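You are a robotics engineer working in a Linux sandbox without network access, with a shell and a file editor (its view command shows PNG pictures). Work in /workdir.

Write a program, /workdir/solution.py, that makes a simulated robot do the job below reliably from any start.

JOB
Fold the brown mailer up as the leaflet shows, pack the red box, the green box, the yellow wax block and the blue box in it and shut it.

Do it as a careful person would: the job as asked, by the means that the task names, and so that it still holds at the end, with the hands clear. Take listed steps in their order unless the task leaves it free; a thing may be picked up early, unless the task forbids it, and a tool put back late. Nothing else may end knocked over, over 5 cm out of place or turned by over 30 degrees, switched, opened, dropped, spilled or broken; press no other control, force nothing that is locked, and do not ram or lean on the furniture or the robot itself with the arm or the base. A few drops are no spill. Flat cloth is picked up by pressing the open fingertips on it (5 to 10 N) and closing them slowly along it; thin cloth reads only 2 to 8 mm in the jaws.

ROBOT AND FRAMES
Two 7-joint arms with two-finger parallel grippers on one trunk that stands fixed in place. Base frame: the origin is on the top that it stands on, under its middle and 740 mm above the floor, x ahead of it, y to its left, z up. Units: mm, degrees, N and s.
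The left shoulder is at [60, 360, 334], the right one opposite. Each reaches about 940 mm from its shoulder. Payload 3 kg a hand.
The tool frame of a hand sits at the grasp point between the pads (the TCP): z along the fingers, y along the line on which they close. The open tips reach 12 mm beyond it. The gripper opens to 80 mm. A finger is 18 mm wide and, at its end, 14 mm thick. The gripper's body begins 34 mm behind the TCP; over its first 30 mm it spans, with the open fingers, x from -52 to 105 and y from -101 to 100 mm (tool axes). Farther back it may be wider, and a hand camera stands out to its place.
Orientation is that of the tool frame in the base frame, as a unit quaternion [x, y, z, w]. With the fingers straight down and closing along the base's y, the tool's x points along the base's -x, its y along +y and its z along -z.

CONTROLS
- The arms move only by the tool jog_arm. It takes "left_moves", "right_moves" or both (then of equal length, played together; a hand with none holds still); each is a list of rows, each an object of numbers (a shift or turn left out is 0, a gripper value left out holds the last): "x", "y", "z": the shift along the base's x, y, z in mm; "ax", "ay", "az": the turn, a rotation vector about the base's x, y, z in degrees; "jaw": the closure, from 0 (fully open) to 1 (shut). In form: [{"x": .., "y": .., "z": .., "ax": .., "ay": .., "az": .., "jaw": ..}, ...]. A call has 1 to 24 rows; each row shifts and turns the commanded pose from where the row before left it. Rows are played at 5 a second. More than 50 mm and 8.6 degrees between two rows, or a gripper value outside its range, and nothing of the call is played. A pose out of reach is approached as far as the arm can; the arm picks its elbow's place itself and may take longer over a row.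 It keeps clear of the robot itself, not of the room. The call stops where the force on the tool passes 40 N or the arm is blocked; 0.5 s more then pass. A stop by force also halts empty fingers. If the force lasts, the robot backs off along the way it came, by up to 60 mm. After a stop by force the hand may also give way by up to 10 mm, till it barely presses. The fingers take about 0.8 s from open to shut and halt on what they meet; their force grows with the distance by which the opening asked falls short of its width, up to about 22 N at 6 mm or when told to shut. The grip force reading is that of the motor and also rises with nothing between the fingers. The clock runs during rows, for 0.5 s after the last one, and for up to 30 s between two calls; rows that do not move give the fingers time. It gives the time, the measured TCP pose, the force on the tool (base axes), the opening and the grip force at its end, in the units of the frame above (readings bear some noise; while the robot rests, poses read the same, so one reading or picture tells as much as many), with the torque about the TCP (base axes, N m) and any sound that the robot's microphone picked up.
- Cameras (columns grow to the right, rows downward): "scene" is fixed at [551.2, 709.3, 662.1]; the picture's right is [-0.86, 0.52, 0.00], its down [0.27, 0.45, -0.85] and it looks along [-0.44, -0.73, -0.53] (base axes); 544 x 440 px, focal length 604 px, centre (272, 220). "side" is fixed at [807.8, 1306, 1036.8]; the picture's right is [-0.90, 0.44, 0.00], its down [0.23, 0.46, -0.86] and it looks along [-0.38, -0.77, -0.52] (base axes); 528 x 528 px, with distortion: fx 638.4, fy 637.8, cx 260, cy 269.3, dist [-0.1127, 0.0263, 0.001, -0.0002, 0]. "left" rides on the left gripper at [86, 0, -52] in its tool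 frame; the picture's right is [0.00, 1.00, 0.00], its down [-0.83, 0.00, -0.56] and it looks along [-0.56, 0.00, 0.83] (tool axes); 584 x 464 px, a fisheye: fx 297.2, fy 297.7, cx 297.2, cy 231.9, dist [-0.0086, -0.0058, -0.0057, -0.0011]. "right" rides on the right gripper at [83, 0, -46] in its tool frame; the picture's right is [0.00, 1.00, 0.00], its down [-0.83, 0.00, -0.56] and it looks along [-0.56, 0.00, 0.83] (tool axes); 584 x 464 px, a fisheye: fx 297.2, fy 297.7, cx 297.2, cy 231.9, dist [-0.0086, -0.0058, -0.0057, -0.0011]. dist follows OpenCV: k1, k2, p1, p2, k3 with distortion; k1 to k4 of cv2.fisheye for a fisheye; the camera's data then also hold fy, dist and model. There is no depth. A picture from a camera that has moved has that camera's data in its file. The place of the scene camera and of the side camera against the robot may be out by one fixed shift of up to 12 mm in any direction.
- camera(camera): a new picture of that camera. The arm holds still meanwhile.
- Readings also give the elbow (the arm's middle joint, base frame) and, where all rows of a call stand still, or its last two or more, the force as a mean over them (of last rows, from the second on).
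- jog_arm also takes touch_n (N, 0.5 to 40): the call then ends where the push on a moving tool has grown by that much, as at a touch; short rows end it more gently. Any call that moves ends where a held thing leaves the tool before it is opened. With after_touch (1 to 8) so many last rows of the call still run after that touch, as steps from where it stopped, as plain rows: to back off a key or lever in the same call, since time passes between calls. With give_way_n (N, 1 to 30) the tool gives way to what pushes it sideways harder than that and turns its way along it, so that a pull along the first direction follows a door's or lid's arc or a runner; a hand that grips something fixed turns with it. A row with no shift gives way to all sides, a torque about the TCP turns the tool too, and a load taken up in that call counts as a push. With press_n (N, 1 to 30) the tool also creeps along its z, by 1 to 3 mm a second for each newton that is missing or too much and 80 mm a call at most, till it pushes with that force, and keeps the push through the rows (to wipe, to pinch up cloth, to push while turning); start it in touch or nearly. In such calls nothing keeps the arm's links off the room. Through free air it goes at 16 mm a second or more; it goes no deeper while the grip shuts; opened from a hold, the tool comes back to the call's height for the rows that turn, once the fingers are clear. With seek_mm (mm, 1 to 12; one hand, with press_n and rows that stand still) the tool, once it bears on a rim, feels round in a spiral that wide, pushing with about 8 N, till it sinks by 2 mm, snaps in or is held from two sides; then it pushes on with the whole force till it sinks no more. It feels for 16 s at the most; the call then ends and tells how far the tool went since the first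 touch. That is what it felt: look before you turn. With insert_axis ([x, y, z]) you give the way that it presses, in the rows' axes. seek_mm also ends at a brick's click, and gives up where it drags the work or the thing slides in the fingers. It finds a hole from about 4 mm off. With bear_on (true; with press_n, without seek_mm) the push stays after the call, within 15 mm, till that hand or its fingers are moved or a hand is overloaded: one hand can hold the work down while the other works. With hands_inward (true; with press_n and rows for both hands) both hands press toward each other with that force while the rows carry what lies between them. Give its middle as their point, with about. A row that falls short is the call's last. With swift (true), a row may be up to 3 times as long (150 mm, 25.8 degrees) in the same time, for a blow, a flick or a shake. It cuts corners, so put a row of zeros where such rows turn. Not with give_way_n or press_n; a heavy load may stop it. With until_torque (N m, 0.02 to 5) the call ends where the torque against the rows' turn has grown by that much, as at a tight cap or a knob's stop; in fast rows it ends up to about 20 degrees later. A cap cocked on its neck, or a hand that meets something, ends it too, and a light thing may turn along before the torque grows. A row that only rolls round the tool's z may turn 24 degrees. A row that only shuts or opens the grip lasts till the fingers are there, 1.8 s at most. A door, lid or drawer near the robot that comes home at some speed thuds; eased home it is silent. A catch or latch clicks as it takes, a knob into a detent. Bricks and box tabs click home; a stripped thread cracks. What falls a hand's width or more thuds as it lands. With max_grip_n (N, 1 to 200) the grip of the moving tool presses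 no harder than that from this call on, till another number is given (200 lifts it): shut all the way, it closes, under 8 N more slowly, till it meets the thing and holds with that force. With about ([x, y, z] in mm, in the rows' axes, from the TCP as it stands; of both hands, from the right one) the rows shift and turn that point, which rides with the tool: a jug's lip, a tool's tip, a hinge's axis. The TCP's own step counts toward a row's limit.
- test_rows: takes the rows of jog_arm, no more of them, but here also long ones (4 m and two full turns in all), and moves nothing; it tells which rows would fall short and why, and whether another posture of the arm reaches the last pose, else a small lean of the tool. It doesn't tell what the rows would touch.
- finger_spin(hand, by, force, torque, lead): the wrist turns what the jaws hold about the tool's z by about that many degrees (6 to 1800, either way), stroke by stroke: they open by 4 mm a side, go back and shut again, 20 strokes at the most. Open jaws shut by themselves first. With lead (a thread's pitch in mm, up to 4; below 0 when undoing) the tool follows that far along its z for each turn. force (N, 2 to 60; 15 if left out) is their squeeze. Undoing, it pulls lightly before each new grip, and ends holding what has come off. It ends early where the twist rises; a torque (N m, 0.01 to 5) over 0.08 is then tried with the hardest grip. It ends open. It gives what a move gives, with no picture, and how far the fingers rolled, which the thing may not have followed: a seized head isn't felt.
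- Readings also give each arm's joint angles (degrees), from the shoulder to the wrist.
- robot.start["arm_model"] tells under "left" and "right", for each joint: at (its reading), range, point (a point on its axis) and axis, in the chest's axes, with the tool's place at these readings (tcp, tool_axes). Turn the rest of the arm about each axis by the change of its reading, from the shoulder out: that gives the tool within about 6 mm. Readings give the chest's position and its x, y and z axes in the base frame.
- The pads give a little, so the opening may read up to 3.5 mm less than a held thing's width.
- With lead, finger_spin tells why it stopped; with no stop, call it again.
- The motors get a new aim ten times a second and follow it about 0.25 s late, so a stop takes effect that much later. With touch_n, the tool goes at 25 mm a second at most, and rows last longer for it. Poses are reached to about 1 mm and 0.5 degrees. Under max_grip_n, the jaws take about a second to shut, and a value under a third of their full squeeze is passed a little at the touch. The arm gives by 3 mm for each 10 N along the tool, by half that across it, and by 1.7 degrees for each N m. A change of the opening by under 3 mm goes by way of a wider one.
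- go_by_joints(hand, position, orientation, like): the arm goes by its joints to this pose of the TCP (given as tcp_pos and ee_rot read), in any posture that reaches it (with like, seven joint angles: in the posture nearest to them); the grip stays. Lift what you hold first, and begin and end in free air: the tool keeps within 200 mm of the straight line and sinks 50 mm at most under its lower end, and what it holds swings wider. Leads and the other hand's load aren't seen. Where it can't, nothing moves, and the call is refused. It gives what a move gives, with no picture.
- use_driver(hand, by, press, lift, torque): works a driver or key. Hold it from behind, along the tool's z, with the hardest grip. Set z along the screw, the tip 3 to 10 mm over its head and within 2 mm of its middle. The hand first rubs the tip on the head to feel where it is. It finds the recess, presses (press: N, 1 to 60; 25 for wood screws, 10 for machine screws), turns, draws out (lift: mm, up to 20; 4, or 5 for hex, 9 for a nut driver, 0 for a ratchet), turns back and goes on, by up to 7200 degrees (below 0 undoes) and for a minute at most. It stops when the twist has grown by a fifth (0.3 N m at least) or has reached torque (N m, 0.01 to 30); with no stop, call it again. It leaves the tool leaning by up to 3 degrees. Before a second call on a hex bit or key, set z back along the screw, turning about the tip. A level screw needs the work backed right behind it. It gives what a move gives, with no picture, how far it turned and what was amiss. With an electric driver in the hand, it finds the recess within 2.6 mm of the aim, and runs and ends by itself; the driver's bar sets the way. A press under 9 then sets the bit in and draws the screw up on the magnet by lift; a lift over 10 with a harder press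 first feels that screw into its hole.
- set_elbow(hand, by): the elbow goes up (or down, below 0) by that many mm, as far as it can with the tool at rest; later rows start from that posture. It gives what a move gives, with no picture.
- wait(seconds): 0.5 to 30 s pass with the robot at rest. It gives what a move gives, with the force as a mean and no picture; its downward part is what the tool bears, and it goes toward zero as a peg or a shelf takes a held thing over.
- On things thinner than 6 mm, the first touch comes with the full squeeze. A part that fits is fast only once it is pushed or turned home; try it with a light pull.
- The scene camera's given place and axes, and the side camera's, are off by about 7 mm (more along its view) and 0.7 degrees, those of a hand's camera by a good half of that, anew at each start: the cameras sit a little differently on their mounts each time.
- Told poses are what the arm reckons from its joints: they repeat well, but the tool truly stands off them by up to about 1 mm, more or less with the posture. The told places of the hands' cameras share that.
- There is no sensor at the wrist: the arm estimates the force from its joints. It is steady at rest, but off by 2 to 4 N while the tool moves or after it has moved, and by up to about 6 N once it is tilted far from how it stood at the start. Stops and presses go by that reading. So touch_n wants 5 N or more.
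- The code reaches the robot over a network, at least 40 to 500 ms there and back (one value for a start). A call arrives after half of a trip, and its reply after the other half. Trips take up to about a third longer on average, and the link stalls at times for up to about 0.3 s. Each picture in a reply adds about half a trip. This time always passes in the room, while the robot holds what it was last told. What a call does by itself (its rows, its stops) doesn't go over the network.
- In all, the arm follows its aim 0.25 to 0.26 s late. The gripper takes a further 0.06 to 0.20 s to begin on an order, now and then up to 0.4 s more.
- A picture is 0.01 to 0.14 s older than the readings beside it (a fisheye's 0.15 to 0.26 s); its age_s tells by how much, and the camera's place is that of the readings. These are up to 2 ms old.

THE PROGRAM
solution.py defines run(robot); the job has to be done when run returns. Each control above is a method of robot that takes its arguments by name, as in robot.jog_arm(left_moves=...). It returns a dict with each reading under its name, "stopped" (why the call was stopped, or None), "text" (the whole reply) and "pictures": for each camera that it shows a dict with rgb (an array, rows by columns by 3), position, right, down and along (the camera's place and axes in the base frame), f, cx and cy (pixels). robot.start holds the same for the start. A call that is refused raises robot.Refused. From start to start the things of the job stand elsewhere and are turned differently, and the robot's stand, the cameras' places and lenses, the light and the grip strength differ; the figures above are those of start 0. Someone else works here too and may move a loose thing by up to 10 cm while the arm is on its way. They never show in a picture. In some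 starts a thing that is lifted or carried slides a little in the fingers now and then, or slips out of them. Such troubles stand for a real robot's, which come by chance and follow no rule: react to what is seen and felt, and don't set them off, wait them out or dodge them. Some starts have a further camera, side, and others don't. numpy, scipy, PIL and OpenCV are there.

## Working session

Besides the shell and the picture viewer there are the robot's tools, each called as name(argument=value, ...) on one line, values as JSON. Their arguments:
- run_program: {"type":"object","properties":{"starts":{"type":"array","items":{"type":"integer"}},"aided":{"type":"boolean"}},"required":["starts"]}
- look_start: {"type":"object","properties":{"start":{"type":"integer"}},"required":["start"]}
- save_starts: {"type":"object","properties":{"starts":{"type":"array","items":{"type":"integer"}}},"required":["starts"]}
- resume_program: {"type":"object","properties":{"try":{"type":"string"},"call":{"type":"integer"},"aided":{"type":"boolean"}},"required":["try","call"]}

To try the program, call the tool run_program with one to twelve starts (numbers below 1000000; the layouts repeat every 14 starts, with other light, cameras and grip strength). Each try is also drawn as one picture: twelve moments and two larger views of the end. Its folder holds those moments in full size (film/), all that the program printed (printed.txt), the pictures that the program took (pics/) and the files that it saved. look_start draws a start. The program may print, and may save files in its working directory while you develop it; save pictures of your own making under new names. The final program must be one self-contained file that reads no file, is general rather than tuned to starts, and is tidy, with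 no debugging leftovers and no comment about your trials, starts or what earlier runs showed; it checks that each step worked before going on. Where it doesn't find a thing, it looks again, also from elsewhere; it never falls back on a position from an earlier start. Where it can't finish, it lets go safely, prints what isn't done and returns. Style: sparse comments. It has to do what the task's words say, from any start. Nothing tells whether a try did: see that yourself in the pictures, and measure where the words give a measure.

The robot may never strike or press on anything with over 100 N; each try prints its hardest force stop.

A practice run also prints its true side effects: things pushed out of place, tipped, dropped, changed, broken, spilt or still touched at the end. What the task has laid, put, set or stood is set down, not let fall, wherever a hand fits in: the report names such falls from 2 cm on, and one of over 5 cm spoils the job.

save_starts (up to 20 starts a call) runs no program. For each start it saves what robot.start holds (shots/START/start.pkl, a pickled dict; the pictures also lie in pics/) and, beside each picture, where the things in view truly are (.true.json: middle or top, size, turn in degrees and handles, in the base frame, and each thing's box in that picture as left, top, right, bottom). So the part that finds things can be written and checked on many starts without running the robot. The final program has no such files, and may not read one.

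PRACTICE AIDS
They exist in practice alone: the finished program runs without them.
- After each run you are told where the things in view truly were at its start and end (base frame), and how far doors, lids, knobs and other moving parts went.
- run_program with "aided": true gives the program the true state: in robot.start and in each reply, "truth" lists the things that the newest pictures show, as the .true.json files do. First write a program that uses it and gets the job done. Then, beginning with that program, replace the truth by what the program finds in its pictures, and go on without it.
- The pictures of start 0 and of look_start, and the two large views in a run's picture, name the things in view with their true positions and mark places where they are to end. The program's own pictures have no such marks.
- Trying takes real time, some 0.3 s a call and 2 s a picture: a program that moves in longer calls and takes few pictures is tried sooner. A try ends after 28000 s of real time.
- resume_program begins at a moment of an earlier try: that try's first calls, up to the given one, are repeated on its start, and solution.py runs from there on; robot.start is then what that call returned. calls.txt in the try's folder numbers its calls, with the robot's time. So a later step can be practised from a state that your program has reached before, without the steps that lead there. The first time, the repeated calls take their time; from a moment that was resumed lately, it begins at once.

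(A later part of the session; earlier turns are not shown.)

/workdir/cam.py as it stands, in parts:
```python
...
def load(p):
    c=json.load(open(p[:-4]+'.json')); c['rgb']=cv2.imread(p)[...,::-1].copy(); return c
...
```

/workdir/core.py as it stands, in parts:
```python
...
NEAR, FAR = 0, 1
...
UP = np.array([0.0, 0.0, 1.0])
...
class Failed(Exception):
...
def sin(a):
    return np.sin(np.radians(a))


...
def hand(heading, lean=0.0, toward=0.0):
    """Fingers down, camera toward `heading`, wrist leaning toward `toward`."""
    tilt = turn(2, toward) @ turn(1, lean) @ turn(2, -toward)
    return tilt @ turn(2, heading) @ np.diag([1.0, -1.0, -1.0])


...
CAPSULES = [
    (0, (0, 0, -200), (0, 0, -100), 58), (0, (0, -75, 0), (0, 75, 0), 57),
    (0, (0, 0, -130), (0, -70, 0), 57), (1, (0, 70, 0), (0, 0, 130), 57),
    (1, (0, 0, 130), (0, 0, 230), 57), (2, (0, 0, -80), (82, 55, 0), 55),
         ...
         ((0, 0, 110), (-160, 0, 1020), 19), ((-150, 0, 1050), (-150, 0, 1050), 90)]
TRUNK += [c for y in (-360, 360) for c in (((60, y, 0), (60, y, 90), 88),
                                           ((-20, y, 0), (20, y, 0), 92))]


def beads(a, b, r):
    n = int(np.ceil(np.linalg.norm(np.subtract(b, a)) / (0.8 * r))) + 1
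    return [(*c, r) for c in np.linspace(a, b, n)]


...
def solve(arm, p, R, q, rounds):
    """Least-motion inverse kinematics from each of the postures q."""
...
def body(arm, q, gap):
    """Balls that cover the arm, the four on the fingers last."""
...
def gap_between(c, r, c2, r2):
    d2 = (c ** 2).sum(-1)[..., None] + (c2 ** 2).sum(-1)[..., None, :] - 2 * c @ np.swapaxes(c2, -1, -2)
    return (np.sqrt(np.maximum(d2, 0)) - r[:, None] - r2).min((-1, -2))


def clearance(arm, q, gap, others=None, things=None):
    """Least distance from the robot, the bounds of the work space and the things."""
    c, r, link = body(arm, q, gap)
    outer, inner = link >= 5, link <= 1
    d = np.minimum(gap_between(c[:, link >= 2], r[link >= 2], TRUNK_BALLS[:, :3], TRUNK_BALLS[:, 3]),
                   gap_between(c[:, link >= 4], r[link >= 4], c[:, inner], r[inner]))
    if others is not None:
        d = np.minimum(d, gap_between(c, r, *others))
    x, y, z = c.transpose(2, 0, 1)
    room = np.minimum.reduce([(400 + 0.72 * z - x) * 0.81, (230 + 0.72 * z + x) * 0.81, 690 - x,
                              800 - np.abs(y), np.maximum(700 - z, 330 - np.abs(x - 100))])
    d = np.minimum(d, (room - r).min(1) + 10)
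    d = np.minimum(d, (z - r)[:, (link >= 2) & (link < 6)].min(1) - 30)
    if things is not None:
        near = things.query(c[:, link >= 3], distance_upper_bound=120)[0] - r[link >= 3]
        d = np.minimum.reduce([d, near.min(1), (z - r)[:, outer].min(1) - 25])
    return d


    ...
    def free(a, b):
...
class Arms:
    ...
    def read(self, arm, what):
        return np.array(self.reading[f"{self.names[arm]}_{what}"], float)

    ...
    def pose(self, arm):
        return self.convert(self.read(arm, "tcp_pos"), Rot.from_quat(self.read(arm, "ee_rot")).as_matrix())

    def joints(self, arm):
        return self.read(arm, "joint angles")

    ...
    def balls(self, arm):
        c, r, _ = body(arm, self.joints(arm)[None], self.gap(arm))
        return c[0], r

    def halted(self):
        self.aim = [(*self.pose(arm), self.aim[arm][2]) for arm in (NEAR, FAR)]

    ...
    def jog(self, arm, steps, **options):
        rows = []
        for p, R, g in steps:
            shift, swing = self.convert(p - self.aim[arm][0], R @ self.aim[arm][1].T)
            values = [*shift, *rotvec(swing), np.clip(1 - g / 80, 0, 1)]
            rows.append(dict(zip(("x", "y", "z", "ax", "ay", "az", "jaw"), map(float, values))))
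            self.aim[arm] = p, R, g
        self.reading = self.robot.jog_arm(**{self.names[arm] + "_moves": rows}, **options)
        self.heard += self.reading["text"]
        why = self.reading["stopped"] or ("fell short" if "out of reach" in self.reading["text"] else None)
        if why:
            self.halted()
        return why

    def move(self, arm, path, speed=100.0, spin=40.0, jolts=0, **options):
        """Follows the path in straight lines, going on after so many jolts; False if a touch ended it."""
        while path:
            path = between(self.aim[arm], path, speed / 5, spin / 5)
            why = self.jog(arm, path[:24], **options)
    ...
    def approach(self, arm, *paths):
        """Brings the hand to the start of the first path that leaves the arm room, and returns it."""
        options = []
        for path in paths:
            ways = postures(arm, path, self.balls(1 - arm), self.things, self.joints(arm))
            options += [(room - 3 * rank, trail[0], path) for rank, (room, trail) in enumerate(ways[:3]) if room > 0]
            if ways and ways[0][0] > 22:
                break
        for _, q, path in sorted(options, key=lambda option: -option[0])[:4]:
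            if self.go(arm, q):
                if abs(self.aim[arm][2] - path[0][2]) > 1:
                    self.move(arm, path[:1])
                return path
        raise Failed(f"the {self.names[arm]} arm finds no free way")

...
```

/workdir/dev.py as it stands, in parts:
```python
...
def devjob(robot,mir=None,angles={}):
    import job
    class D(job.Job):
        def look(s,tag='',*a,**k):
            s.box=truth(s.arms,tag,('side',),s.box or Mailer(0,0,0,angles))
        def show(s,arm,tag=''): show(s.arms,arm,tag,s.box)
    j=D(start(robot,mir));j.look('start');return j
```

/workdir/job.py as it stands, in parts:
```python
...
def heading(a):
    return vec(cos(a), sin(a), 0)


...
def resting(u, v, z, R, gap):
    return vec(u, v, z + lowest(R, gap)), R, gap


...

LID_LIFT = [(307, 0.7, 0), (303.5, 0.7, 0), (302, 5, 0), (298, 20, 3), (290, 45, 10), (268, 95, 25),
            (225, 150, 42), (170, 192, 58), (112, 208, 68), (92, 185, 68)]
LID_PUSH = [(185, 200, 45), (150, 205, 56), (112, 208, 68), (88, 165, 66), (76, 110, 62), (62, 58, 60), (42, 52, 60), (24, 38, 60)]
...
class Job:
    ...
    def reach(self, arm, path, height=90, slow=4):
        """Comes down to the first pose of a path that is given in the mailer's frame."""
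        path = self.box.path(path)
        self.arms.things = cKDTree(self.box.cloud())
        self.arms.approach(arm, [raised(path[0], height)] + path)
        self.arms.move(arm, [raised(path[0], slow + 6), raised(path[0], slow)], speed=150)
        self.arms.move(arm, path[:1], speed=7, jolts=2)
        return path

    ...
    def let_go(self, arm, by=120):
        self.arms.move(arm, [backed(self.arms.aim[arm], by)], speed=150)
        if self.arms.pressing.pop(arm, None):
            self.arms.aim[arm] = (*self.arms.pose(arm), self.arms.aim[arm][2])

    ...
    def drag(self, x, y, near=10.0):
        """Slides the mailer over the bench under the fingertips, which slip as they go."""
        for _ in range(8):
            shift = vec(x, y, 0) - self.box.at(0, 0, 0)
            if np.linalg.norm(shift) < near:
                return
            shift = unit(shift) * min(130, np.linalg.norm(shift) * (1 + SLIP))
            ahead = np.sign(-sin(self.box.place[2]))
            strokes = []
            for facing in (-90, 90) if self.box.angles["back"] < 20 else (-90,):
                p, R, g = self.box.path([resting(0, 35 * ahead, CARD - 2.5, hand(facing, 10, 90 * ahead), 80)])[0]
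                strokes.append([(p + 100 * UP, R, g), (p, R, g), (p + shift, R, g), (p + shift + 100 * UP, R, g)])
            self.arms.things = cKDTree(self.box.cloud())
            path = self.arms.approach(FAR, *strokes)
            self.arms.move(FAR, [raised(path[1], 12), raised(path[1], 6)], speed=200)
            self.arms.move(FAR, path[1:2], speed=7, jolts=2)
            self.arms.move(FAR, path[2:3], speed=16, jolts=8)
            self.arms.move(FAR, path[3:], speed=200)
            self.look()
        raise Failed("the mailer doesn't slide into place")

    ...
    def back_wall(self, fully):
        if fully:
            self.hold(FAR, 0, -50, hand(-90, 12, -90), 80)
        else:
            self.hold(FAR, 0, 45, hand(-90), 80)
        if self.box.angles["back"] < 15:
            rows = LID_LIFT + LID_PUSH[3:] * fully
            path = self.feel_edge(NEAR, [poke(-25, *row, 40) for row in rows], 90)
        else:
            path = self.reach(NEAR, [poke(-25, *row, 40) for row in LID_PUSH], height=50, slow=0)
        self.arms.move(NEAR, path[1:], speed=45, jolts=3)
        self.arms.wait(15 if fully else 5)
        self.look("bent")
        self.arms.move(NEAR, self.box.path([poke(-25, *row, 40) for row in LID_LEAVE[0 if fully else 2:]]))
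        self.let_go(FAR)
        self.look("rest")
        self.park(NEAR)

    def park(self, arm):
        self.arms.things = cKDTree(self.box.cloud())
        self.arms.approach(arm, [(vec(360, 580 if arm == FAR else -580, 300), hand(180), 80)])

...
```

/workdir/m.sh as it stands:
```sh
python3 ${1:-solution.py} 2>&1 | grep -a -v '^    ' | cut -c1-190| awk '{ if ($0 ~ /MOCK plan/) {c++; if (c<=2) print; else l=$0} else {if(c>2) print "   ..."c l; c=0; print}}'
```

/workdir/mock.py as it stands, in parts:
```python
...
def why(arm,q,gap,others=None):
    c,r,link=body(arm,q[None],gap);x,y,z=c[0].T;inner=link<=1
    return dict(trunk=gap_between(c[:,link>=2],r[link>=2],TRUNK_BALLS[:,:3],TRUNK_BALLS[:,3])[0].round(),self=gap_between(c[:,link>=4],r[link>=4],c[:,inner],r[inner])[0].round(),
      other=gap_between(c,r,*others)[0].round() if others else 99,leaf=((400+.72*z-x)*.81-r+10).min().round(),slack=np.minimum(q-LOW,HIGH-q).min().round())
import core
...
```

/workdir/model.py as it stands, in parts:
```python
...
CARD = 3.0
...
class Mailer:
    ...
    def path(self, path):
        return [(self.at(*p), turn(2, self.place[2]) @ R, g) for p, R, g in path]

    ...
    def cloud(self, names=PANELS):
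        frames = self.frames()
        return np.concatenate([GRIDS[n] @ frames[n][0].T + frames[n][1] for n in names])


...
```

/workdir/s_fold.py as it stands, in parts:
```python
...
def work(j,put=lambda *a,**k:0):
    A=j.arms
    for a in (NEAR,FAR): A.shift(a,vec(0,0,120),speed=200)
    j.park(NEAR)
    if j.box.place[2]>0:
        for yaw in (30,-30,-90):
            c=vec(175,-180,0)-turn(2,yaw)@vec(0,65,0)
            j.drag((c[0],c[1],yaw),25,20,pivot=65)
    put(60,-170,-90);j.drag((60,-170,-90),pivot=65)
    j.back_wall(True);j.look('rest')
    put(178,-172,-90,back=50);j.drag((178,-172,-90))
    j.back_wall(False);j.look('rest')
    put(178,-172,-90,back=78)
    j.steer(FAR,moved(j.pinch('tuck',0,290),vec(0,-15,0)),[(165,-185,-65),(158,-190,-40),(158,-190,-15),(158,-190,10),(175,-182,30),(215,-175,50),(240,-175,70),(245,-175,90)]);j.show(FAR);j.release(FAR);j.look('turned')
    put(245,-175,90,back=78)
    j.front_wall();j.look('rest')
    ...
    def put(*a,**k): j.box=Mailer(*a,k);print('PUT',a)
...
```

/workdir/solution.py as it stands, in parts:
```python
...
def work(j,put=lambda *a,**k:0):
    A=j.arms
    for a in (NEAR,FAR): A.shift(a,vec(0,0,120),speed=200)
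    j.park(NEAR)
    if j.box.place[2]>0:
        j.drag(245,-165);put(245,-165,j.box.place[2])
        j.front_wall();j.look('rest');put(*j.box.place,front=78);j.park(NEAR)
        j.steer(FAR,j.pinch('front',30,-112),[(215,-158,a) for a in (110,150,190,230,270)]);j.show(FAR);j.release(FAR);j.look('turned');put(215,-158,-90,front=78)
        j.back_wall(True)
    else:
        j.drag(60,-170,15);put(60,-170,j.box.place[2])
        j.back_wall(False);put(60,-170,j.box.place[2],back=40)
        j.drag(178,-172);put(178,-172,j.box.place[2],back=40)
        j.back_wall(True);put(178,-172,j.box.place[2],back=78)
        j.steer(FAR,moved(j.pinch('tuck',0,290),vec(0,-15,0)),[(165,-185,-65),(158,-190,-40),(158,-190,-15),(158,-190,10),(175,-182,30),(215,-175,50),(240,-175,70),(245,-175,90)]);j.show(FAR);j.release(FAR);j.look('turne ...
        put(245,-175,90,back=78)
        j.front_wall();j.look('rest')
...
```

```bash
cd /workdir && python3 - <<'E'
s=open('core.py').read()
s=s.replace("(400 + 0.72 * z - x) * 0.81","(Bench.ahead + 0.72 * z - x) * 0.81")
s=s.replace("def beads(",'''class Bench:
    """How far ahead of the robot the bench is free."""
    ahead = 400.0


def beads(''')
open('core.py','w').write(s)
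s=open('solution.py').read()
s=s.replace("    if j.box.place[2]>0:\n","    Bench.ahead=400\n    if j.box.place[2]>0:\n        Bench.ahead=600\n")
open('solution.py','w').write(s)
E
sed -i 's/(400+.72/(Bench.ahead+.72/' mock.py; ./m.sh | tail -n +12
```

```text
  MOCK plan F [ 165. -158.   15.] room 23 [ 90  19 -10 132 -19  28  97] [ 90  33 -11 129 -20  18 101] 5 {}
  MOCK route 2 0.0 [15.4 30.6]
  MOCK plan N [ 254. -133.   36.] room 30 [ 39  20 -13 131   9  30  19] [ 33  29   0 138  30  71   8] 26 {}
  MOCK plan N [ 360. -580.  300.] room 30 [-40 -29   3 153   2  57 -38] [-40 -29   3 153   2  57 -38] 2 {}
148.8 51
  MOCK tight 1 N -7 67 [ 651.5 -225.9  396.7] [ 9.  8.  4. 98. -1. 73. 14.]
  MOCK plan N [ 360. -580.  300.] room 30 [-40 -29   3 153   2  57 -38] [-40 -29   3 153   2  57 -38] 2 {}
  MOCK plan F [  69. -172.  114.] room -3 [ 75  22   2 123  13  39  57] [ 83  19   4 129  15  35  66] 11 {'trunk': (-3, 8)}
   ...3  MOCK plan F [  69. -172.  114.] room -3 [  80   22   -3  123   16   40 -125] [  89   19   -1  129   18   35 -116] 11 {'trunk': (-3, 8)}
Traceback (most recent call last):
  File "/workdir/solution.py", line 35, in <module>
  File "/workdir/solution.py", line 16, in work
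  File "/workdir/solution.py", line 31, in drag
  File "/workdir/job.py", line 104, in drag
  File "/workdir/core.py", line 378, in approach
core.Failed: the left arm finds no free way
```

```bash
cd /workdir && python3 - <<'E'
s=open('job.py').read()
s=s.replace('''            strokes = []
            for facing in (-90, 90) if self.box.angles["back"] < 20 else (-90,):
                p, R, g = self.box.path([resting(0, 35 * ahead,''','''            flat, strokes = self.box.angles["back"] < 15, []
            v = 0 if ahead < 0 else 115 if flat else 40
            for facing in (-90, 90) if flat else (-90,):
                p, R, g = self.box.path([resting(0, v,''')
open('job.py','w').write(s)
E
./m.sh | tail -n +19
```

```text
  MOCK plan N [ 360. -580.  300.] room 30 [-40 -29   3 153   2  57 -38] [-40 -29   3 153   2  57 -38] 2 {}
  MOCK plan F [ 148. -185.  114.] room 17 [ 65  27   5 115   9  43  53] [ 72  22   8 124  11  38  61] 11 {'trunk': (17, 8)}
   ...3  MOCK plan F [ 148. -185.  114.] room 17 [  66   27    4  115   10   43 -127] [  73   22    6  124   12   38 -120] 11 {'trunk': (17, 8)}
  MOCK route 2 0.0 [11.4 46.5]
PUT [  60. -170.  -99.]
  MOCK plan F [ 104. -177.   14.] room -2 [ 88  20  -2 130   1  30  75] [ 87  33  -1 127   2  20  75] 5 {'trunk': (-2, 3)}
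Traceback (most recent call last):
  File "/workdir/solution.py", line 35, in <module>
  File "/workdir/solution.py", line 17, in work
  File "/workdir/job.py", line 139, in back_wall
  File "/workdir/job.py", line 75, in hold
  File "/workdir/job.py", line 69, in reach
  File "/workdir/core.py", line 378, in approach
core.Failed: the left arm finds no free way
```

```bash
cd /workdir && sed -i 's/self.hold(FAR, 0, 45,/self.hold(FAR, -25, 45,/; s/self.hold(FAR, 0, -50,/self.hold(FAR, -15, -50,/; s/resting(0, v,/resting(0 if flat else -14, v,/' job.py; ./m.sh | tail -n +23
```

```text
PUT [  60. -170.  -99.]
  MOCK plan F [ 108. -152.   14.] room 23 [ 43  23  39 133 -28  32  96] [ 52  36  27 129 -41  24 105] 5 {}
  MOCK plan N [ 169. -162.  181.] room 8 [ 34   0  -7 163   0  18  36] [ 18  -2  12 158  36  88  15] 19 {'other': (8, 18), 'leaf': (15, 4)}
   ...3  MOCK plan N [ 360. -580.  300.] room 30 [-40 -29   3 153   2  57 -38] [-40 -29   3 153   2  57 -38] 2 {}
PUT [  60. -170.  -99.]
  MOCK plan F [ 232. -165.  114.] room 13 [ 82  18   2 130  16  35  62] [ 71  22  -1 123  14  41  50] 12 {'trunk': (13, 3)}
PUT [ 178. -172.  -99.]
  MOCK plan F [ 131. -149.   15.] room 13 [ 76  17   7 135 -30  28 100] [ 80  31   1 131 -40  18 110] 5 {'trunk': (13, 0)}
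  MOCK plan N [ 220. -153.   36.] room 13 [ 25   0  -6 132  19  90  20] [ 30  25   1 147  37  66   6] 14 {'leaf': (13, 11)}
  MOCK tight 45 F -6 11 [ 106.3 -145.4  132.5] [ 76.  13.  10. 137. -27.  31. 100.]
  MOCK plan N [ 360. -580.  300.] room 30 [-40 -29   3 153   2  57 -38] [-40 -29   3 153   2  57 -38] 2 {}
PUT [ 178. -172.  -99.]
  MOCK plan F [ 149. -175.  223.] room 30 [   1   30   75  112  -32   64 -189] [-43 -13 123 127  15  47 -20] 22 {}
  MOCK route 5 0.1 [-6.3 38.7]
#56  F t 156.0 [  7.4 -27.8 223. ] err [-0.  0. -0.] F [0. 0. 0.] q [-43 -13 123 127  15  47 -20] gap 2.0
PUT [ 245 -175   90]
  MOCK plan F [235. -95.  15.] room 30 [ 61  14   8 141 -33  25 -82] [ 66  29   0 136 -46  15 -69] 5 {}
  MOCK route 2 0.0 [24.9 18. ]
  MOCK plan N [ 283. -229.   44.] room 11 [ 33  -2 -11 165  -1  17  23] [ 27  10  -1 161  21  39   6] 19 {'other': (11, 18), 'leaf': (13, 4)}
206.6 74
```

```bash
cd /workdir && sed -i 's/self.arms.move(arm, \[backed(self.arms.aim\[arm\], by)\], speed=150)/self.arms.move(arm, [raised(self.arms.aim[arm], by)], speed=150)/' job.py
```

```text
(no output)
```

run_program(starts=[0,4], aided=true)

```text
start 0: the program ran to its end; ended at 10 s after 8 calls; force stops 0; side effects: none; picture: runs/026_start0/film.png
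truly, at the start (base frame, mm): brown mailer middle [142.0, -195.0, 2.0], turned 87.0 degrees; red box middle [97.0, 179.0, 22.0], turned 89.0 degrees; brown mailer inside top [138.0, -195.0, 3.0], turned 87.0 degrees; green box middle [29.0, 179.0, 22.0], turned 89.0 degrees; yellow wax block middle [229.0, 177.0, 21.0], turned 89.0 degrees; blue box middle [164.0, 178.0, 21.0], turned 89.0 degrees
truly, at the end (base frame, mm): brown mailer middle [142.0, -195.0, 2.0], turned 87.0 degrees; red box middle [97.0, 179.0, 22.0], turned 89.0 degrees; brown mailer inside top [138.0, -195.0, 3.0], turned 87.0 degrees; green box middle [29.0, 179.0, 22.0], turned 89.0 degrees; yellow wax block middle [229.0, 177.0, 21.0], turned 89.0 degrees; blue box middle [164.0, 178.0, 21.0], turned 89.0 degrees; brown mailer front wall middle [237.0, -201.0, 2.0], turned to 0.0 degrees (shut 90.0, open 0.0); brown mailer back wall middle [47.0, -190.0, 2.0], turned to -0.0 degrees (shut 90.0, open 0.0); brown mailer right outer wall middle [150.0, -61.0, 2.0], turned to 0.0 degrees (shut 90.0, open 0.0); brown mailer left outer wall middle [135.0, -330.0, 2.0], turned to 0.0 degrees (shut 90.0, open 0.0); brown mailer right front ear middle [244.0, -72.0, 2.0], turned to -0.0 degrees (shut 90.0, open 0.0); brown mailer left front ear middle [229.0, -329.0, 2.0], turned to -0.0 degrees (shut 90.0, open 0.0); brown mailer right back ear middle [55.0, -62.0, 2.0], turned to 0.0 degrees (shut 90.0, open 0.0); brown mailer right wall top middle [152.0, -26.0, 2.0], turned to 0.0 degrees (shut 90.0, open 0.0); brown mailer left wall top middle [133.0, -365.0, 2.0], turned to 0.0 degrees (shut 90.0, open 0.0); brown mailer lid middle [-47.0, -185.0, 2.0], turned to 0.0 degrees (shut 90.0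, open 0.0)
truly, parts that move: brown mailer left front ear turns from 90 (shut) to 0 (open) degrees: -0 at the start, -0 to -0 on the way, -0 at the end; brown mailer left inner wall turns from 90 (shut) to 0 (open) degrees: 0 at the start, 0 to 0 on the way, 0 at the end; brown mailer left wall top turns from 90 (shut) to 0 (open) degrees: 0 at the start, 0 to 0 on the way, 0 at the end; brown mailer left outer wall turns from 90 (shut) to 0 (open) degrees: 0 at the start, 0 to 0 on the way, 0 at the end; brown mailer front wall turns from 90 (shut) to 0 (open) degrees: 0 at the start, 0 to 0 on the way, 0 at the end; brown mailer right front ear turns from 90 (shut) to 0 (open) degrees: -0 at the start, -0 to -0 on the way, -0 at the end; brown mailer right outer wall turns from 90 (shut) to 0 (open) degrees: 0 at the start, 0 to 0 on the way, 0 at the end; brown mailer right wall top turns from 90 (shut) to 0 (open) degrees: 0 at the start, 0 to 0 on the way, 0 at the end
#1 start [ 142. -195.   87.]  
  !refused 5 go_by_joints it found no way there; nothing moved [ 142. -195.  114.] [  78.   23.    2.  123.   15.   38. -115.] [4.7, -2.4, 1.5, 110.3, 0.1, 72.1, 6.0]
  ! 8 jog_arm ["left hand out of reach, approached as far as the arm can: row 1 (row 1: the arm would meet the robot's body; short by 29.0 mm and 0.0 degrees)"]
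FAILED the left arm fell short

start 4: the program ran to its end; ended at 40 s after 20 calls; force stops 1, the hardest at 40 N; side effects: mailer is still touched; mailer flap is still touched; picture: runs/026_start4/film.png
truly, at the start (base frame, mm): brown mailer middle [50.0, 169.0, 2.0], turned -84.0 degrees; red box middle [141.0, -206.0, 22.0], turned -87.0 degrees; brown mailer inside top [54.0, 170.0, 3.0], turned -84.0 degrees; green box middle [209.0, -203.0, 22.0], turned -87.0 degrees; yellow wax block middle [10.0, -212.0, 21.0], turned -87.0 degrees; blue box middle [74.0, -209.0, 21.0], turned -87.0 degrees; mailer leaflet middle [522.0, 81.0, 133.0], turned -79.0 degrees; yellow cloth middle [338.0, -612.0, 13.0], its own corners [[389.0, -664.0, 5.0], [432.0, -559.0, 1.0], [262.0, -519.0, 1.0], [246.0, -716.0, 1.0]], 40% lying open; teal t-shirt middle [426.0, -388.0, 35.0], its own corners (two of the hem, then the upper outer ends) [[431.0, -307.0, 2.0], [449.0, -383.0, 1.0], [328.0, -404.0, 1.0], [499.0, -327.0, 3.0]], the middle of its top edge [374.0, -480.0, 2.0], 17% lying open; red towel middle [125.0, -609.0, 19.0], its own corners [[29.0, -660.0, 18.0], [54.0, -528.0, 3.0], [64.0, -531.0, 18.0], [149.0, -681.0, 41.0]], 29% lying open; brown mailer right lid wing middle [252.0, 75.0, 2.0], turned to 0.0 degrees (shut 90.0, open 0.0); brown mailer tuck flap middle [329.0, 199.0, 2.0], turned to -0.0 degrees (shut 90.0, open 0.0)
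truly, at the end (base frame, mm): brown mailer middle [42.0, 170.0, 2.0], turned -84.0 degrees; red box middle [141.0, -206.0, 22.0], turned -87.0 degrees; brown mailer inside top [46.0, 171.0, 3.0], turned -84.0 degrees; green box middle [209.0, -203.0, 22.0], turned -87.0 degrees; yellow wax block middle [10.0, -212.0, 21.0], turned -87.0 degrees; blue box middle [74.0, -209.0, 21.0], turned -87.0 degrees; brown mailer tuck flap middle [174.0, 184.0, 167.0], turned to 5.3 degrees (shut 90.0, open 0.0); brown mailer back wall middle [136.0, 180.0, 8.0], turned to 11.5 degrees (shut 90.0, open 0.0); brown mailer lid middle [171.0, 184.0, 76.0], turned to 75.0 degrees (shut 90.0, open 0.0); brown mailer right back ear middle [148.0, 52.0, 8.0], turned to 0.0 degrees (shut 90.0, open 0.0); brown mailer right outer wall middle [56.0, 36.0, 2.0], turned to 0.0 degrees (shut 90.0, open 0.0); brown mailer right lid wing middle [183.0, 69.0, 78.0], turned to 0.0 degrees (shut 90.0, open 0.0); brown mailer front wall middle [-53.0, 160.0, 2.0], turned to 0.1 degrees (shut 90.0, open 0.0); brown mailer right wall top middle [60.0, 1.0, 2.0], turned to -0.0 degrees (shut 90.0, open 0.0); brown mailer left back ear middle [122.0, 308.0, 8.0], turned to 0.0 degrees (shut 90.0, open 0.0); brown mailer left outer wall middle [28.0, 305.0, 2.0], turned to 0.0 degrees (shut 90.0, open 0.0)
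truly, parts that move: brown mailer right lid wing turns from 90 (shut) to 0 (open) degrees: 0 at the start, 0 to 0 on the way, 0 at the end; brown mailer tuck flap turns from 90 (shut) to 0 (open) degrees: -0 at the start, -0 to 6.8 on the way, 5.3 at the end; brown mailer left lid wing turns from 90 (shut) to 0 (open) degrees: 0 at the start, 0 to 0 on the way, 0 at the end; brown mailer back wall turns from 90 (shut) to 0 (open) degrees: -0 at the start, -0 to 11.5 on the way, 11.5 at the end; brown mailer right back ear turns from 90 (shut) to 0 (open) degrees: 0 at the start, 0 to 0 on the way, 0 at the end; brown mailer right outer wall turns from 90 (shut) to 0 (open) degrees: 0 at the start, 0 to 0.1 on the way, 0 at the end; brown mailer front wall turns from 90 (shut) to 0 (open) degrees: 0 at the start, 0 to 0.1 on the way, 0.1 at the end; brown mailer lid turns from 90 (shut) to 0 (open) degrees: 0 at the start, 0 to 75 on the way, 75 at the end
#1 start [  50. -169.  -96.]  
  !posture off 12 [ 37.  -0.  -7. 163.  -0.  18.  36.] [30.9, -0.4, -0.9, 162.7, 0.3, 17.6, 35.5]
  ! 17 jog_arm ['stopped in row 3 (right hand): force at 40 N']
  ! 20 jog_arm ['left hand out of reach, approached as far as the arm can: row 12 (row 12: the arm would meet the other arm; short by 7.0 mm and 1.0 degrees)']
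FAILED the left arm fell short
```

```bash
cd /workdir && cat > t.py <<'E'
import json,glob,numpy as np
for s in range(14):
    T={}
    for k in (s,s+14):
        for f in glob.glob(f'shots/{k}/pics/*.true.json'):
            for t in json.load(open(f))['things']: T[t['name']]=t
    m=T['brown mailer'];fl=-1 if m['centre'][1]>0 else 1
    def cor(t):
        a=np.radians(t['yaw']);R=np.array([[np.cos(a),-np.sin(a)],[np.sin(a),np.cos(a)]])
        return [tuple(((np.array(t['centre'][:2])+R@(np.array(t['size'][:2])*d/2))*[1,fl]).round().astype(int).tolist()) for d in ((1,1),(1,-1),(-1,-1),(-1,1))]
    print(s,'B' if fl<0 else 'A',(m['centre'][0],m['centre'][1]*fl,m['yaw']),'leaf',cor(T['mailer leaflet']) if 'mailer leaflet' in T else None,'board',cor(T['order board']) if 'order board' in T else None,[(n[:9],int(t['centre'][0]),int(t['centre'][1]*fl)) for n,t in T.items() if 'centre' in t and not any(w in n for w in('mailer','board',' box','wax'))])
E
python3 t.py
```

```text
0 A (142.0, -195.0, 87.0) leaf None board None []
1 B (134.0, -179.0, -81.0) leaf [(641, 52), (448, 48), (455, -372), (648, -368)] board None [('teal t-sh', 476, 338), ('yellow cl', 388, 562)]
2 A (174.0, -150.0, 71.0) leaf None board None []
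3 A (184.0, -149.0, 98.0) leaf None board None []
4 B (50.0, -169.0, -84.0) leaf [(657, 107), (467, 144), (387, -269), (577, -306)] board None [('yellow cl', 338, 612), ('teal t-sh', 426, 388), ('red towel', 125, 609)]
5 A (155.0, -180.0, 72.0) leaf None board None []
6 A (192.0, -155.0, 100.0) leaf None board None []
7 A (155.0, -145.0, 81.0) leaf None board None []
8 A (127.0, -164.0, 81.0) leaf None board None []
9 A (174.0, -145.0, 95.0) leaf None board None []
10 A (200.0, -164.0, 100.0) leaf None board None []
11 A (178.0, -129.0, 61.0) leaf None board None []
12 B (42.0, -193.0, -92.0) leaf [(545, 123), (358, 73), (467, -333), (654, -283)] board [(275, 231), (-21, 278), (-45, 129), (251, 82)] [('teal t-sh', 426, 388), ('yellow cl', 338, 612)]
13 A (128.0, -183.0, 80.0) leaf None board None []
```

```bash
cd /workdir
cp solution.py s_fold.py; cat > solution.py <<'E'
import sys;sys.path.insert(0,'/workdir')
from dev import *
from job import *
import re
def run(robot):
    j=devjob(robot);A=j.arms
    j.park(NEAR)
    for part,off in (('end',90),('cam',180)):
      for a in (0,25,50,70):
        R=hand(a+off if part=='cam' else a-90);out=[]
        for z in (15,50,85,120):
            p=vec(60,-360,z)+heading(a)*262
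            if z==15:
                Bench.ahead=600;A.approach(FAR,[(vec(p[0],p[1],120)+heading(a)*25,R,80)])
            d0=p-A.aim[FAR][0];d=-4*heading(a)
            t=robot.test_rows(left_moves=[dict(x=d0[0],y=d0[1],z=d0[2])]+[dict(x=d[0],y=d[1],z=d[2])]*23)['text']
            m=re.search(r'\(row (\d+): the arm would meet ([^;]*); short by ([\d.]+)',t)
            if not m: out.append((z,t[:80]));continue
            r=262-4*(int(m.group(1))-1)
            q,ok=solve(FAR,vec(60,-360,z)+heading(a)*r,R,A.joints(FAR)[None],20);c,rr,_=body(FAR,q,80)
            out.append((z,r,m.group(2)[4:9],m.group(3),int(gap_between(c,rr,*A.balls(NEAR))[0])))
        print(part,a,out)
E
```

```text
(no output)
```

run_program(starts=[0], aided=true)

```text
start 0: the program crashed; ended at 2 s after 2 calls; force stops 0; side effects: none; picture: runs/027_start0/film.png
truly, at the start (base frame, mm): brown mailer middle [142.0, -195.0, 2.0], turned 87.0 degrees; red box middle [97.0, 179.0, 22.0], turned 89.0 degrees; brown mailer inside top [138.0, -195.0, 3.0], turned 87.0 degrees; green box middle [29.0, 179.0, 22.0], turned 89.0 degrees; yellow wax block middle [229.0, 177.0, 21.0], turned 89.0 degrees; blue box middle [164.0, 178.0, 21.0], turned 89.0 degrees
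truly, at the end (base frame, mm): brown mailer middle [142.0, -195.0, 2.0], turned 87.0 degrees; red box middle [97.0, 179.0, 22.0], turned 89.0 degrees; brown mailer inside top [138.0, -195.0, 3.0], turned 87.0 degrees; green box middle [29.0, 179.0, 22.0], turned 89.0 degrees; yellow wax block middle [229.0, 177.0, 21.0], turned 89.0 degrees; blue box middle [164.0, 178.0, 21.0], turned 89.0 degrees; brown mailer left front ear middle [229.0, -329.0, 2.0], turned to -0.0 degrees (shut 90.0, open 0.0); brown mailer left inner wall middle [131.0, -399.0, 2.0], turned to 0.0 degrees (shut 90.0, open 0.0); brown mailer left wall top middle [133.0, -365.0, 2.0], turned to 0.0 degrees (shut 90.0, open 0.0); brown mailer left outer wall middle [135.0, -330.0, 2.0], turned to 0.0 degrees (shut 90.0, open 0.0)
truly, parts that move: brown mailer left front ear turns from 90 (shut) to 0 (open) degrees: -0 at the start, -0 to -0 on the way, -0 at the end; brown mailer left inner wall turns from 90 (shut) to 0 (open) degrees: 0 at the start, 0 to 0 on the way, 0 at the end; brown mailer left wall top turns from 90 (shut) to 0 (open) degrees: 0 at the start, 0 to 0 on the way, 0 at the end; brown mailer left outer wall turns from 90 (shut) to 0 (open) degrees: 0 at the start, 0 to 0 on the way, 0 at the end
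#1 start [ 142. -195.   87.]  
Traceback (most recent call last):
  File "solution.py", line 14, in run
    Bench.ahead=600;A.approach(FAR,[(vec(p[0],p[1],120)+heading(a)*25,R,80)])
                    ~~~~~~~~~~^^^^^^^^^^^^^^^^^^^^^^^^^^^^^^^^^^^^^^^^^^^^^^^
  File "/workdir/core.py", line 378, in approach
    raise Failed(f"the {self.names[arm]} arm finds no free way")
core.Failed: the left arm finds no free way
```

```bash
cd /workdir && python3 - <<'E'
s=open('solution.py').read()
s=s.replace("(0,25,50,70)","(30,45,60,75)").replace("vec(p[0],p[1],120)+heading(a)*25","vec(260,-140,120)")
open('solution.py','w').write(s)
E
```

```text
(no output)
```

run_program(starts=[0], aided=true)

```text
start 0: the program ran to its end; ended at 31 s after 43 calls; force stops 0; side effects: none; picture: runs/028_start0/film.png
truly, at the start (base frame, mm): brown mailer middle [142.0, -195.0, 2.0], turned 87.0 degrees; red box middle [97.0, 179.0, 22.0], turned 89.0 degrees; brown mailer inside top [138.0, -195.0, 3.0], turned 87.0 degrees; green box middle [29.0, 179.0, 22.0], turned 89.0 degrees; yellow wax block middle [229.0, 177.0, 21.0], turned 89.0 degrees; blue box middle [164.0, 178.0, 21.0], turned 89.0 degrees
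truly, at the end (base frame, mm): brown mailer middle [142.0, -195.0, 2.0], turned 87.0 degrees; red box middle [97.0, 179.0, 22.0], turned 89.0 degrees; brown mailer inside top [138.0, -195.0, 3.0], turned 87.0 degrees; green box middle [29.0, 179.0, 22.0], turned 89.0 degrees; yellow wax block middle [229.0, 177.0, 21.0], turned 89.0 degrees; blue box middle [164.0, 178.0, 21.0], turned 89.0 degrees; brown mailer front wall middle [237.0, -201.0, 2.0], turned to 0.0 degrees (shut 90.0, open 0.0); brown mailer right front ear middle [244.0, -72.0, 2.0], turned to -0.0 degrees (shut 90.0, open 0.0); brown mailer right outer wall middle [150.0, -61.0, 2.0], turned to 0.0 degrees (shut 90.0, open 0.0); brown mailer right wall top middle [152.0, -26.0, 2.0], turned to 0.0 degrees (shut 90.0, open 0.0); brown mailer right inner wall middle [154.0, 9.0, 2.0], turned to 0.0 degrees (shut 90.0, open 0.0); brown mailer left front ear middle [229.0, -329.0, 2.0], turned to -0.0 degrees (shut 90.0, open 0.0); brown mailer back wall middle [47.0, -190.0, 2.0], turned to -0.0 degrees (shut 90.0, open 0.0); brown mailer right back ear middle [55.0, -62.0, 2.0], turned to 0.0 degrees (shut 90.0, open 0.0); brown mailer left outer wall middle [135.0, -330.0, 2.0], turned to 0.0 degrees (shut 90.0, open 0.0); brown mailer left wall top middle [133.0, -365.0, 2.0], turned to 0.0 degrees (shut 90.0, open 0.0)
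truly, parts that move: brown mailer left front ear turns from 90 (shut) to 0 (open) degrees: -0 at the start, -0 to -0 on the way, -0 at the end; brown mailer left inner wall turns from 90 (shut) to 0 (open) degrees: 0 at the start, 0 to 0 on the way, 0 at the end; brown mailer left wall top turns from 90 (shut) to 0 (open) degrees: 0 at the start, 0 to 0 on the way, 0 at the end; brown mailer left outer wall turns from 90 (shut) to 0 (open) degrees: 0 at the start, 0 to 0 on the way, 0 at the end; brown mailer front wall turns from 90 (shut) to 0 (open) degrees: 0 at the start, 0 to 0 on the way, 0 at the end; brown mailer right front ear turns from 90 (shut) to 0 (open) degrees: -0 at the start, -0 to -0 on the way, -0 at the end; brown mailer right outer wall turns from 90 (shut) to 0 (open) degrees: 0 at the start, 0 to 0 on the way, 0 at the end; brown mailer right wall top turns from 90 (shut) to 0 (open) degrees: 0 at the start, 0 to 0 on the way, 0 at the end
#1 start [ 142. -195.   87.]  
end 30 [(15, 202, 'robot', '3.0', 35), (50, 202, 'robot', '3.0', 28), (85, 202, 'robot', '3.0', 11), (120, 178, 'other', '4.0', -7)]
end 45 [(15, 198, 'robot', '6.0', 31), (50, 198, 'robot', '6.0', 26), (85, 198, 'robot', '6.0', 20), (120, 186, 'other', '4.0', 5)]
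end 60 [(15, 202, 'robot', '4.0', 35), (50, 202, 'robot', '4.0', 30), (85, 202, 'robot', '4.0', 25), (120, 190, 'other', '7.0', 7)]
end 75 [(15, 202, 'robot', '3.0', 35), (50, 202, 'robot', '3.0', 35), (85, 202, 'robot', '3.0', 33), (120, 186, 'other', '4.0', 12)]
cam 30 [(15, 210, 'robot', '4.0', 55), (50, 210, 'robot', '4.0', 33), (85, 206, 'robot', '4.0', 15), (120, 194, 'other', '4.0', 1)]
cam 45 [(15, 206, 'robot', '7.0', 47), (50, 206, 'robot', '7.0', 33), (85, 206, 'robot', '4.0', 28), (120, 190, 'other', '3.0', 12)]
cam 60 [(15, 210, 'robot', '4.0', 51), (50, 210, 'robot', '4.0', 38), (85, 206, 'robot', '5.0', 29), (120, 194, 'other', '4.0', 16)]
cam 75 [(15, 210, 'robot', '4.0', 56), (50, 210, 'robot', '4.0', 44), (85, 206, 'robot', '5.0', 37), (120, 186, 'other', '4.0', 17)]
```

```bash
cd /workdir && cp s_fold.py solution.py && python3 - <<'E'
s=open('core.py').read()
s=s.replace('''TRUNK += [c for y in (-360, 360) for c in (((60, y, 0), (60, y, 90), 88),
                                           ((-20, y, 0), (20, y, 0), 92))]''','''TRUNK += [((60, y, z), (60, y, z), 102) for y in (-360, 360) for z in (20, 70, 110)]''')
s=s.replace("(0, (0, 0, -200), (0, 0, -100), 58), (0, (0, -75, 0), (0, 75, 0), 57),\n    (0, (0, 0, -130), (0, -70, 0), 57)","(0, (0, 0, -200), (0, 0, -100), 72), (0, (0, -75, 0), (0, 75, 0), 64),\n    (0, (0, 0, -130), (0, -70, 0), 60)")
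s=s.replace('''        why = self.reading["stopped"] or ("fell short" if "out of reach" in self.reading["text"] else None)
        if why:
            self.halted()
        return why
''','''        why = self.reading["stopped"]
        if why:
            self.halted()
        elif "out of reach" in self.reading["text"]:
            if np.linalg.norm(self.pose(arm)[0] - p) > 25:
                why = "fell short"
            self.aim[arm] = (*self.pose(arm), g)
        return why
''')
s=s.replace("ways[0][0] > 22","ways[0][0] > 15")
open('core.py','w').write(s)
s=open('job.py').read()
old=s[s.index("            ahead = np.sign"):s.index("            self.arms.things = cKDTree(self.box.cloud())\n            path = self.arms.approach(FAR, *strokes)")]
new='''            ahead, strokes = -np.sign(sin(self.box.place[2])), []
            if self.box.angles["back"] > 15:
                spots = [(u, 40, hand(-90, 10, 90)) for u in (0, -12, -24)]
            else:
                spots = [(0, 115 if ahead > 0 else v, hand(a - self.box.place[2], 10, 40 - self.box.place[2]))
                         for v in (0, -35) for a in (40, 220)]
            for u, v, R in spots:
                p, R, g = self.box.path([resting(u, v, CARD - 2.5, R, 80)])[0]
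                strokes.append([(p + 100 * UP, R, g), (p, R, g), (p + shift, R, g), (p + shift + 100 * UP, R, g)])
'''
s=s.replace(old,new)
s=s.replace("(112, 208, 68), (92, 185, 68)]","(112, 208, 68)]").replace("LID_LIFT = [(307, 0.7, 0), (303.5, 0.7, 0), (302, 5, 0), (298, 20, 3)","LID_LIFT = [(307, 0.7, 0), (304, 0.7, 0), (303, 5, 0), (300, 20, 3)").replace("(290, 45, 10)","(293, 45, 10)")
open('job.py','w').write(s)
s=open('solution.py').read()
s=s.replace("j.drag(60,-170,15)","j.drag(74,-150,8)").replace("put(60,-170","put(74,-150").replace("178,-172","180,-165")
open('solution.py','w').write(s)
E
./m.sh | grep -v 'room 30\|room 2'
```

```text
  MOCK tight 1 N -24 67 [ 651.5 -225.9  396.7] [ 9.  8.  4. 98. -1. 73. 14.]
PUT [ 245. -165.   87.]
  MOCK plan N [ 280. -221.   44.] room 11 [ 33  -2 -11 165  -1  17  26] [ 25   9   2 161  23  38   8] 19 {'other': (11, 18)}
PUT [ 245. -165.   87.]
  MOCK plan F [ 141. -188.   49.] room 15 [  33   26   28  124  -21   35 -196] [ 92  30  -9 125  11  26 -16] 20 {'other': (15, 19)}
#31  F t 85.4 [-28.4 102.5  49.1] err [-0.3  0.   0.2] F [0. 0. 0.] q [ 92  30  -9 125  11  26 -16] gap 2.0
PUT [ 215 -158  -90]
  MOCK route 2 0.0 [ 8.4 32.5]
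148.6 51
  MOCK tight 1 N -7 67 [ 651.5 -225.9  396.7] [ 9.  8.  4. 98. -1. 73. 14.]
  MOCK route 2 0.0 [11.4 52.7]
PUT [  74. -150.  -99.]
  MOCK plan N [ 203. -145.  204.] room 4 [ 37   2  -8 159   1  19  37] [ 21  -1   8 151  35  92  18] 18 {'other': (16, 17), 'leaf': (4, 4)}
  MOCK tight 18 N 4 19 [ 397.8 -176.    12.7] [ 33.  21.  -2. 155.  10.   4.  30.]
  MOCK tight 19 N 5 18 [ 389.9 -174.7   12.7] [ 33.  21.  -1. 156.  11.   3.  30.]
PUT [  74. -150.  -99.]
  MOCK plan F [ 242. -174.  114.] room 8 [ 80  17   2 131  16  35  60] [ 71  24  -1 120  14  42  50] 12 {'trunk': (8, 3)}
PUT [ 180. -165.  -99.]
  MOCK plan F [ 133. -142.   15.] room 12 [ 75  16   7 137 -31  27 100] [ 80  30   1 132 -41  18 110] 5 {'trunk': (12, 0)}
  MOCK plan N [ 222. -146.   36.] room 11 [ 26   1  -6 131  20  90  21] [ 31  25   1 146  38  66   6] 14 {'leaf': (11, 11)}
PUT [ 180. -165.  -99.]
  MOCK route 7 0.3 [12.4 38.7]
#58  F t 160.4 [ 14.7 -28.7 223. ] err [-0.  0. -0.] F [0. 0. 0.] q [-43 -13 123 127  15  47 -20] gap 2.0
PUT [ 245 -175   90]
  MOCK route 2 0.0 [17.9 18. ]
  MOCK plan N [ 283. -229.   44.] room 11 [ 33  -2 -11 165  -1  17  23] [ 27  10  -1 161  21  39   6] 19 {'other': (11, 18), 'leaf': (13, 4)}
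211.0 76
```

run_program(starts=[0,4], aided=true)

```text
start 0: the program ran to its end; ended at 83 s after 39 calls; force stops 1, the hardest at 40 N; side effects: mailer front is still touched; picture: runs/029_start0/film.png
truly, at the start (base frame, mm): brown mailer middle [142.0, -195.0, 2.0], turned 87.0 degrees; red box middle [97.0, 179.0, 22.0], turned 89.0 degrees; brown mailer inside top [138.0, -195.0, 3.0], turned 87.0 degrees; green box middle [29.0, 179.0, 22.0], turned 89.0 degrees; yellow wax block middle [229.0, 177.0, 21.0], turned 89.0 degrees; blue box middle [164.0, 178.0, 21.0], turned 89.0 degrees
truly, at the end (base frame, mm): brown mailer middle [238.0, -167.0, 2.0], turned 88.0 degrees; red box middle [97.0, 179.0, 22.0], turned 89.0 degrees; brown mailer inside top [234.0, -167.0, 3.0], turned 88.0 degrees; green box middle [29.0, 179.0, 22.0], turned 89.0 degrees; yellow wax block middle [229.0, 177.0, 21.0], turned 89.0 degrees; blue box middle [164.0, 178.0, 21.0], turned 89.0 degrees; brown mailer front wall middle [333.0, -170.0, 2.0], turned to 1.6 degrees (shut 90.0, open 0.0); brown mailer right front ear middle [337.0, -42.0, 2.0], turned to 0.0 degrees (shut 90.0, open 0.0); brown mailer right outer wall middle [243.0, -32.0, 2.0], turned to 0.2 degrees (shut 90.0, open 0.0); brown mailer left front ear middle [327.0, -299.0, 2.0], turned to 0.1 degrees (shut 90.0, open 0.0); brown mailer right wall top middle [244.0, 3.0, 2.0], turned to 0.1 degrees (shut 90.0, open 0.0); brown mailer left outer wall middle [232.0, -302.0, 2.0], turned to 0.0 degrees (shut 90.0, open 0.0); brown mailer right inner wall middle [245.0, 37.0, 2.0], turned to -0.0 degrees (shut 90.0, open 0.0); brown mailer back wall middle [142.0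, -163.0, 2.0], turned to -0.3 degrees (shut 90.0, open 0.0); brown mailer left wall top middle [231.0, -337.0, 2.0], turned to -0.0 degrees (shut 90.0, open 0.0); brown mailer right back ear middle [148.0, -35.0, 2.0], turned to 0.0 degrees (shut 90.0, open 0.0)
truly, parts that move: brown mailer left front ear turns from 90 (shut) to 0 (open) degrees: -0 at the start, -0 to 0.1 on the way, 0.1 at the end; brown mailer left inner wall turns from 90 (shut) to 0 (open) degrees: 0 at the start, 0 to 0 on the way, -0 at the end; brown mailer left wall top turns from 90 (shut) to 0 (open) degrees: 0 at the start, 0 to 0 on the way, -0 at the end; brown mailer left outer wall turns from 90 (shut) to 0 (open) degrees: 0 at the start, 0 to 0 on the way, 0 at the end; brown mailer front wall turns from 90 (shut) to 0 (open) degrees: 0 at the start, 0 to 2.3 on the way, 1.6 at the end; brown mailer back wall turns from 90 (shut) to 0 (open) degrees: -0 at the start, -0.3 to -0 on the way, -0.3 at the end; brown mailer right outer wall turns from 90 (shut) to 0 (open) degrees: 0 at the start, 0 to 0.2 on the way, 0.2 at the end; brown mailer right front ear turns from 90 (shut) to 0 (open) degrees: -0 at the start, -0 to -0 on the way, 0 at the end
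#1 start [ 142. -195.   87.]  
#11  [ 220. -173.   88.]  
#17  [ 240. -166.   89.]  
  !posture off 22 [ 34.  -2. -11. 165.  -1.  17.  25.] [29.1, -2.0, -6.1, 165.0, -0.2, 17.3, 24.2]
#30 bent [ 238. -167.   88.]  front=2
#34 rest [ 238. -167.   88.]  front=2
  ! 39 jog_arm ['stopped in row 3 (left hand): force at 40 N']
FAILED the left arm stopped in row 3 (left hand): the force on the tool passed its limit at 40 N (the readings are from after the stop); the commanded pose is now the measured one

start 4: the program ran to its end; ended at 31 s after 17 calls; force stops 0; side effects: mailer is still touched; picture: runs/029_start4/film.png
truly, at the start (base frame, mm): brown mailer middle [50.0, 169.0, 2.0], turned -84.0 degrees; red box middle [141.0, -206.0, 22.0], turned -87.0 degrees; brown mailer inside top [54.0, 170.0, 3.0], turned -84.0 degrees; green box middle [209.0, -203.0, 22.0], turned -87.0 degrees; yellow wax block middle [10.0, -212.0, 21.0], turned -87.0 degrees; blue box middle [74.0, -209.0, 21.0], turned -87.0 degrees; mailer leaflet middle [522.0, 81.0, 133.0], turned -79.0 degrees; yellow cloth middle [338.0, -612.0, 13.0], its own corners [[389.0, -664.0, 5.0], [432.0, -559.0, 1.0], [262.0, -519.0, 1.0], [246.0, -716.0, 1.0]], 40% lying open; teal t-shirt middle [426.0, -388.0, 35.0], its own corners (two of the hem, then the upper outer ends) [[431.0, -307.0, 2.0], [449.0, -383.0, 1.0], [328.0, -404.0, 1.0], [499.0, -327.0, 3.0]], the middle of its top edge [374.0, -480.0, 2.0], 17% lying open; red towel middle [125.0, -609.0, 19.0], its own corners [[29.0, -660.0, 18.0], [54.0, -528.0, 3.0], [64.0, -531.0, 18.0], [149.0, -681.0, 41.0]], 29% lying open; brown mailer right lid wing middle [252.0, 75.0, 2.0], turned to 0.0 degrees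 (shut 90.0, open 0.0); brown mailer tuck flap middle [329.0, 199.0, 2.0], turned to -0.0 degrees (shut 90.0, open 0.0)
truly, at the end (base frame, mm): brown mailer middle [79.0, 150.0, 2.0], turned -85.0 degrees; red box middle [141.0, -206.0, 22.0], turned -87.0 degrees; brown mailer inside top [83.0, 150.0, 3.0], turned -85.0 degrees; green box middle [209.0, -203.0, 22.0], turned -87.0 degrees; yellow wax block middle [10.0, -212.0, 21.0], turned -87.0 degrees; blue box middle [74.0, -209.0, 21.0], turned -87.0 degrees; brown mailer back wall middle [174.0, 158.0, 2.0], turned to 0.0 degrees (shut 90.0, open 0.0); brown mailer right back ear middle [184.0, 30.0, 2.0], turned to 0.1 degrees (shut 90.0, open 0.0); brown mailer right outer wall middle [91.0, 15.0, 2.0], turned to 0.0 degrees (shut 90.0, open 0.0); brown mailer front wall middle [-16.0, 141.0, 2.0], turned to 0.0 degrees (shut 90.0, open 0.0); brown mailer lid middle [267.0, 167.0, 2.0], turned to 0.0 degrees (shut 90.0, open 0.0); brown mailer right wall top middle [94.0, -20.0, 2.0], turned to -0.0 degrees (shut 90.0, open 0.0); brown mailer left back ear middle [160.0, 286.0, 2.0], turned to 0.1 degrees (shut 90.0, open 0.0); brown mailer left outer wall middle [66.0, 284.0, 2.0], turned to 0.0 degrees (shut 90.0, open 0.0); brown mailer right lid wing middle [279.0, 52.0, 2.0], turned to 0.1 degrees (shut 90.0, open 0.0); brown mailer right inner wall middle [98.0, -54.0, 2.0], turned to -0.0 degrees (shut 90.0, open 0.0)
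truly, parts that move: brown mailer right lid wing turns from 90 (shut) to 0 (open) degrees: 0 at the start, 0 to 0.1 on the way, 0.1 at the end; brown mailer tuck flap turns from 90 (shut) to 0 (open) degrees: -0 at the start, -0 to -0 on the way, 0 at the end; brown mailer left lid wing turns from 90 (shut) to 0 (open) degrees: 0 at the start, 0 to 0.1 on the way, 0.1 at the end; brown mailer right back ear turns from 90 (shut) to 0 (open) degrees: 0 at the start, 0 to 0.1 on the way, 0.1 at the end; brown mailer back wall turns from 90 (shut) to 0 (open) degrees: -0 at the start, -0 to -0 on the way, 0 at the end; brown mailer lid turns from 90 (shut) to 0 (open) degrees: 0 at the start, 0 to 0 on the way, 0 at the end; brown mailer left back ear turns from 90 (shut) to 0 (open) degrees: 0 at the start, 0 to 0.1 on the way, 0.1 at the end; brown mailer right outer wall turns from 90 (shut) to 0 (open) degrees: 0 at the start, 0 to 0 on the way, 0 at the end
#1 start [  50. -169.  -96.]  
#13  [  79. -149.  -95.]  
FAILED the left arm finds no free way
```

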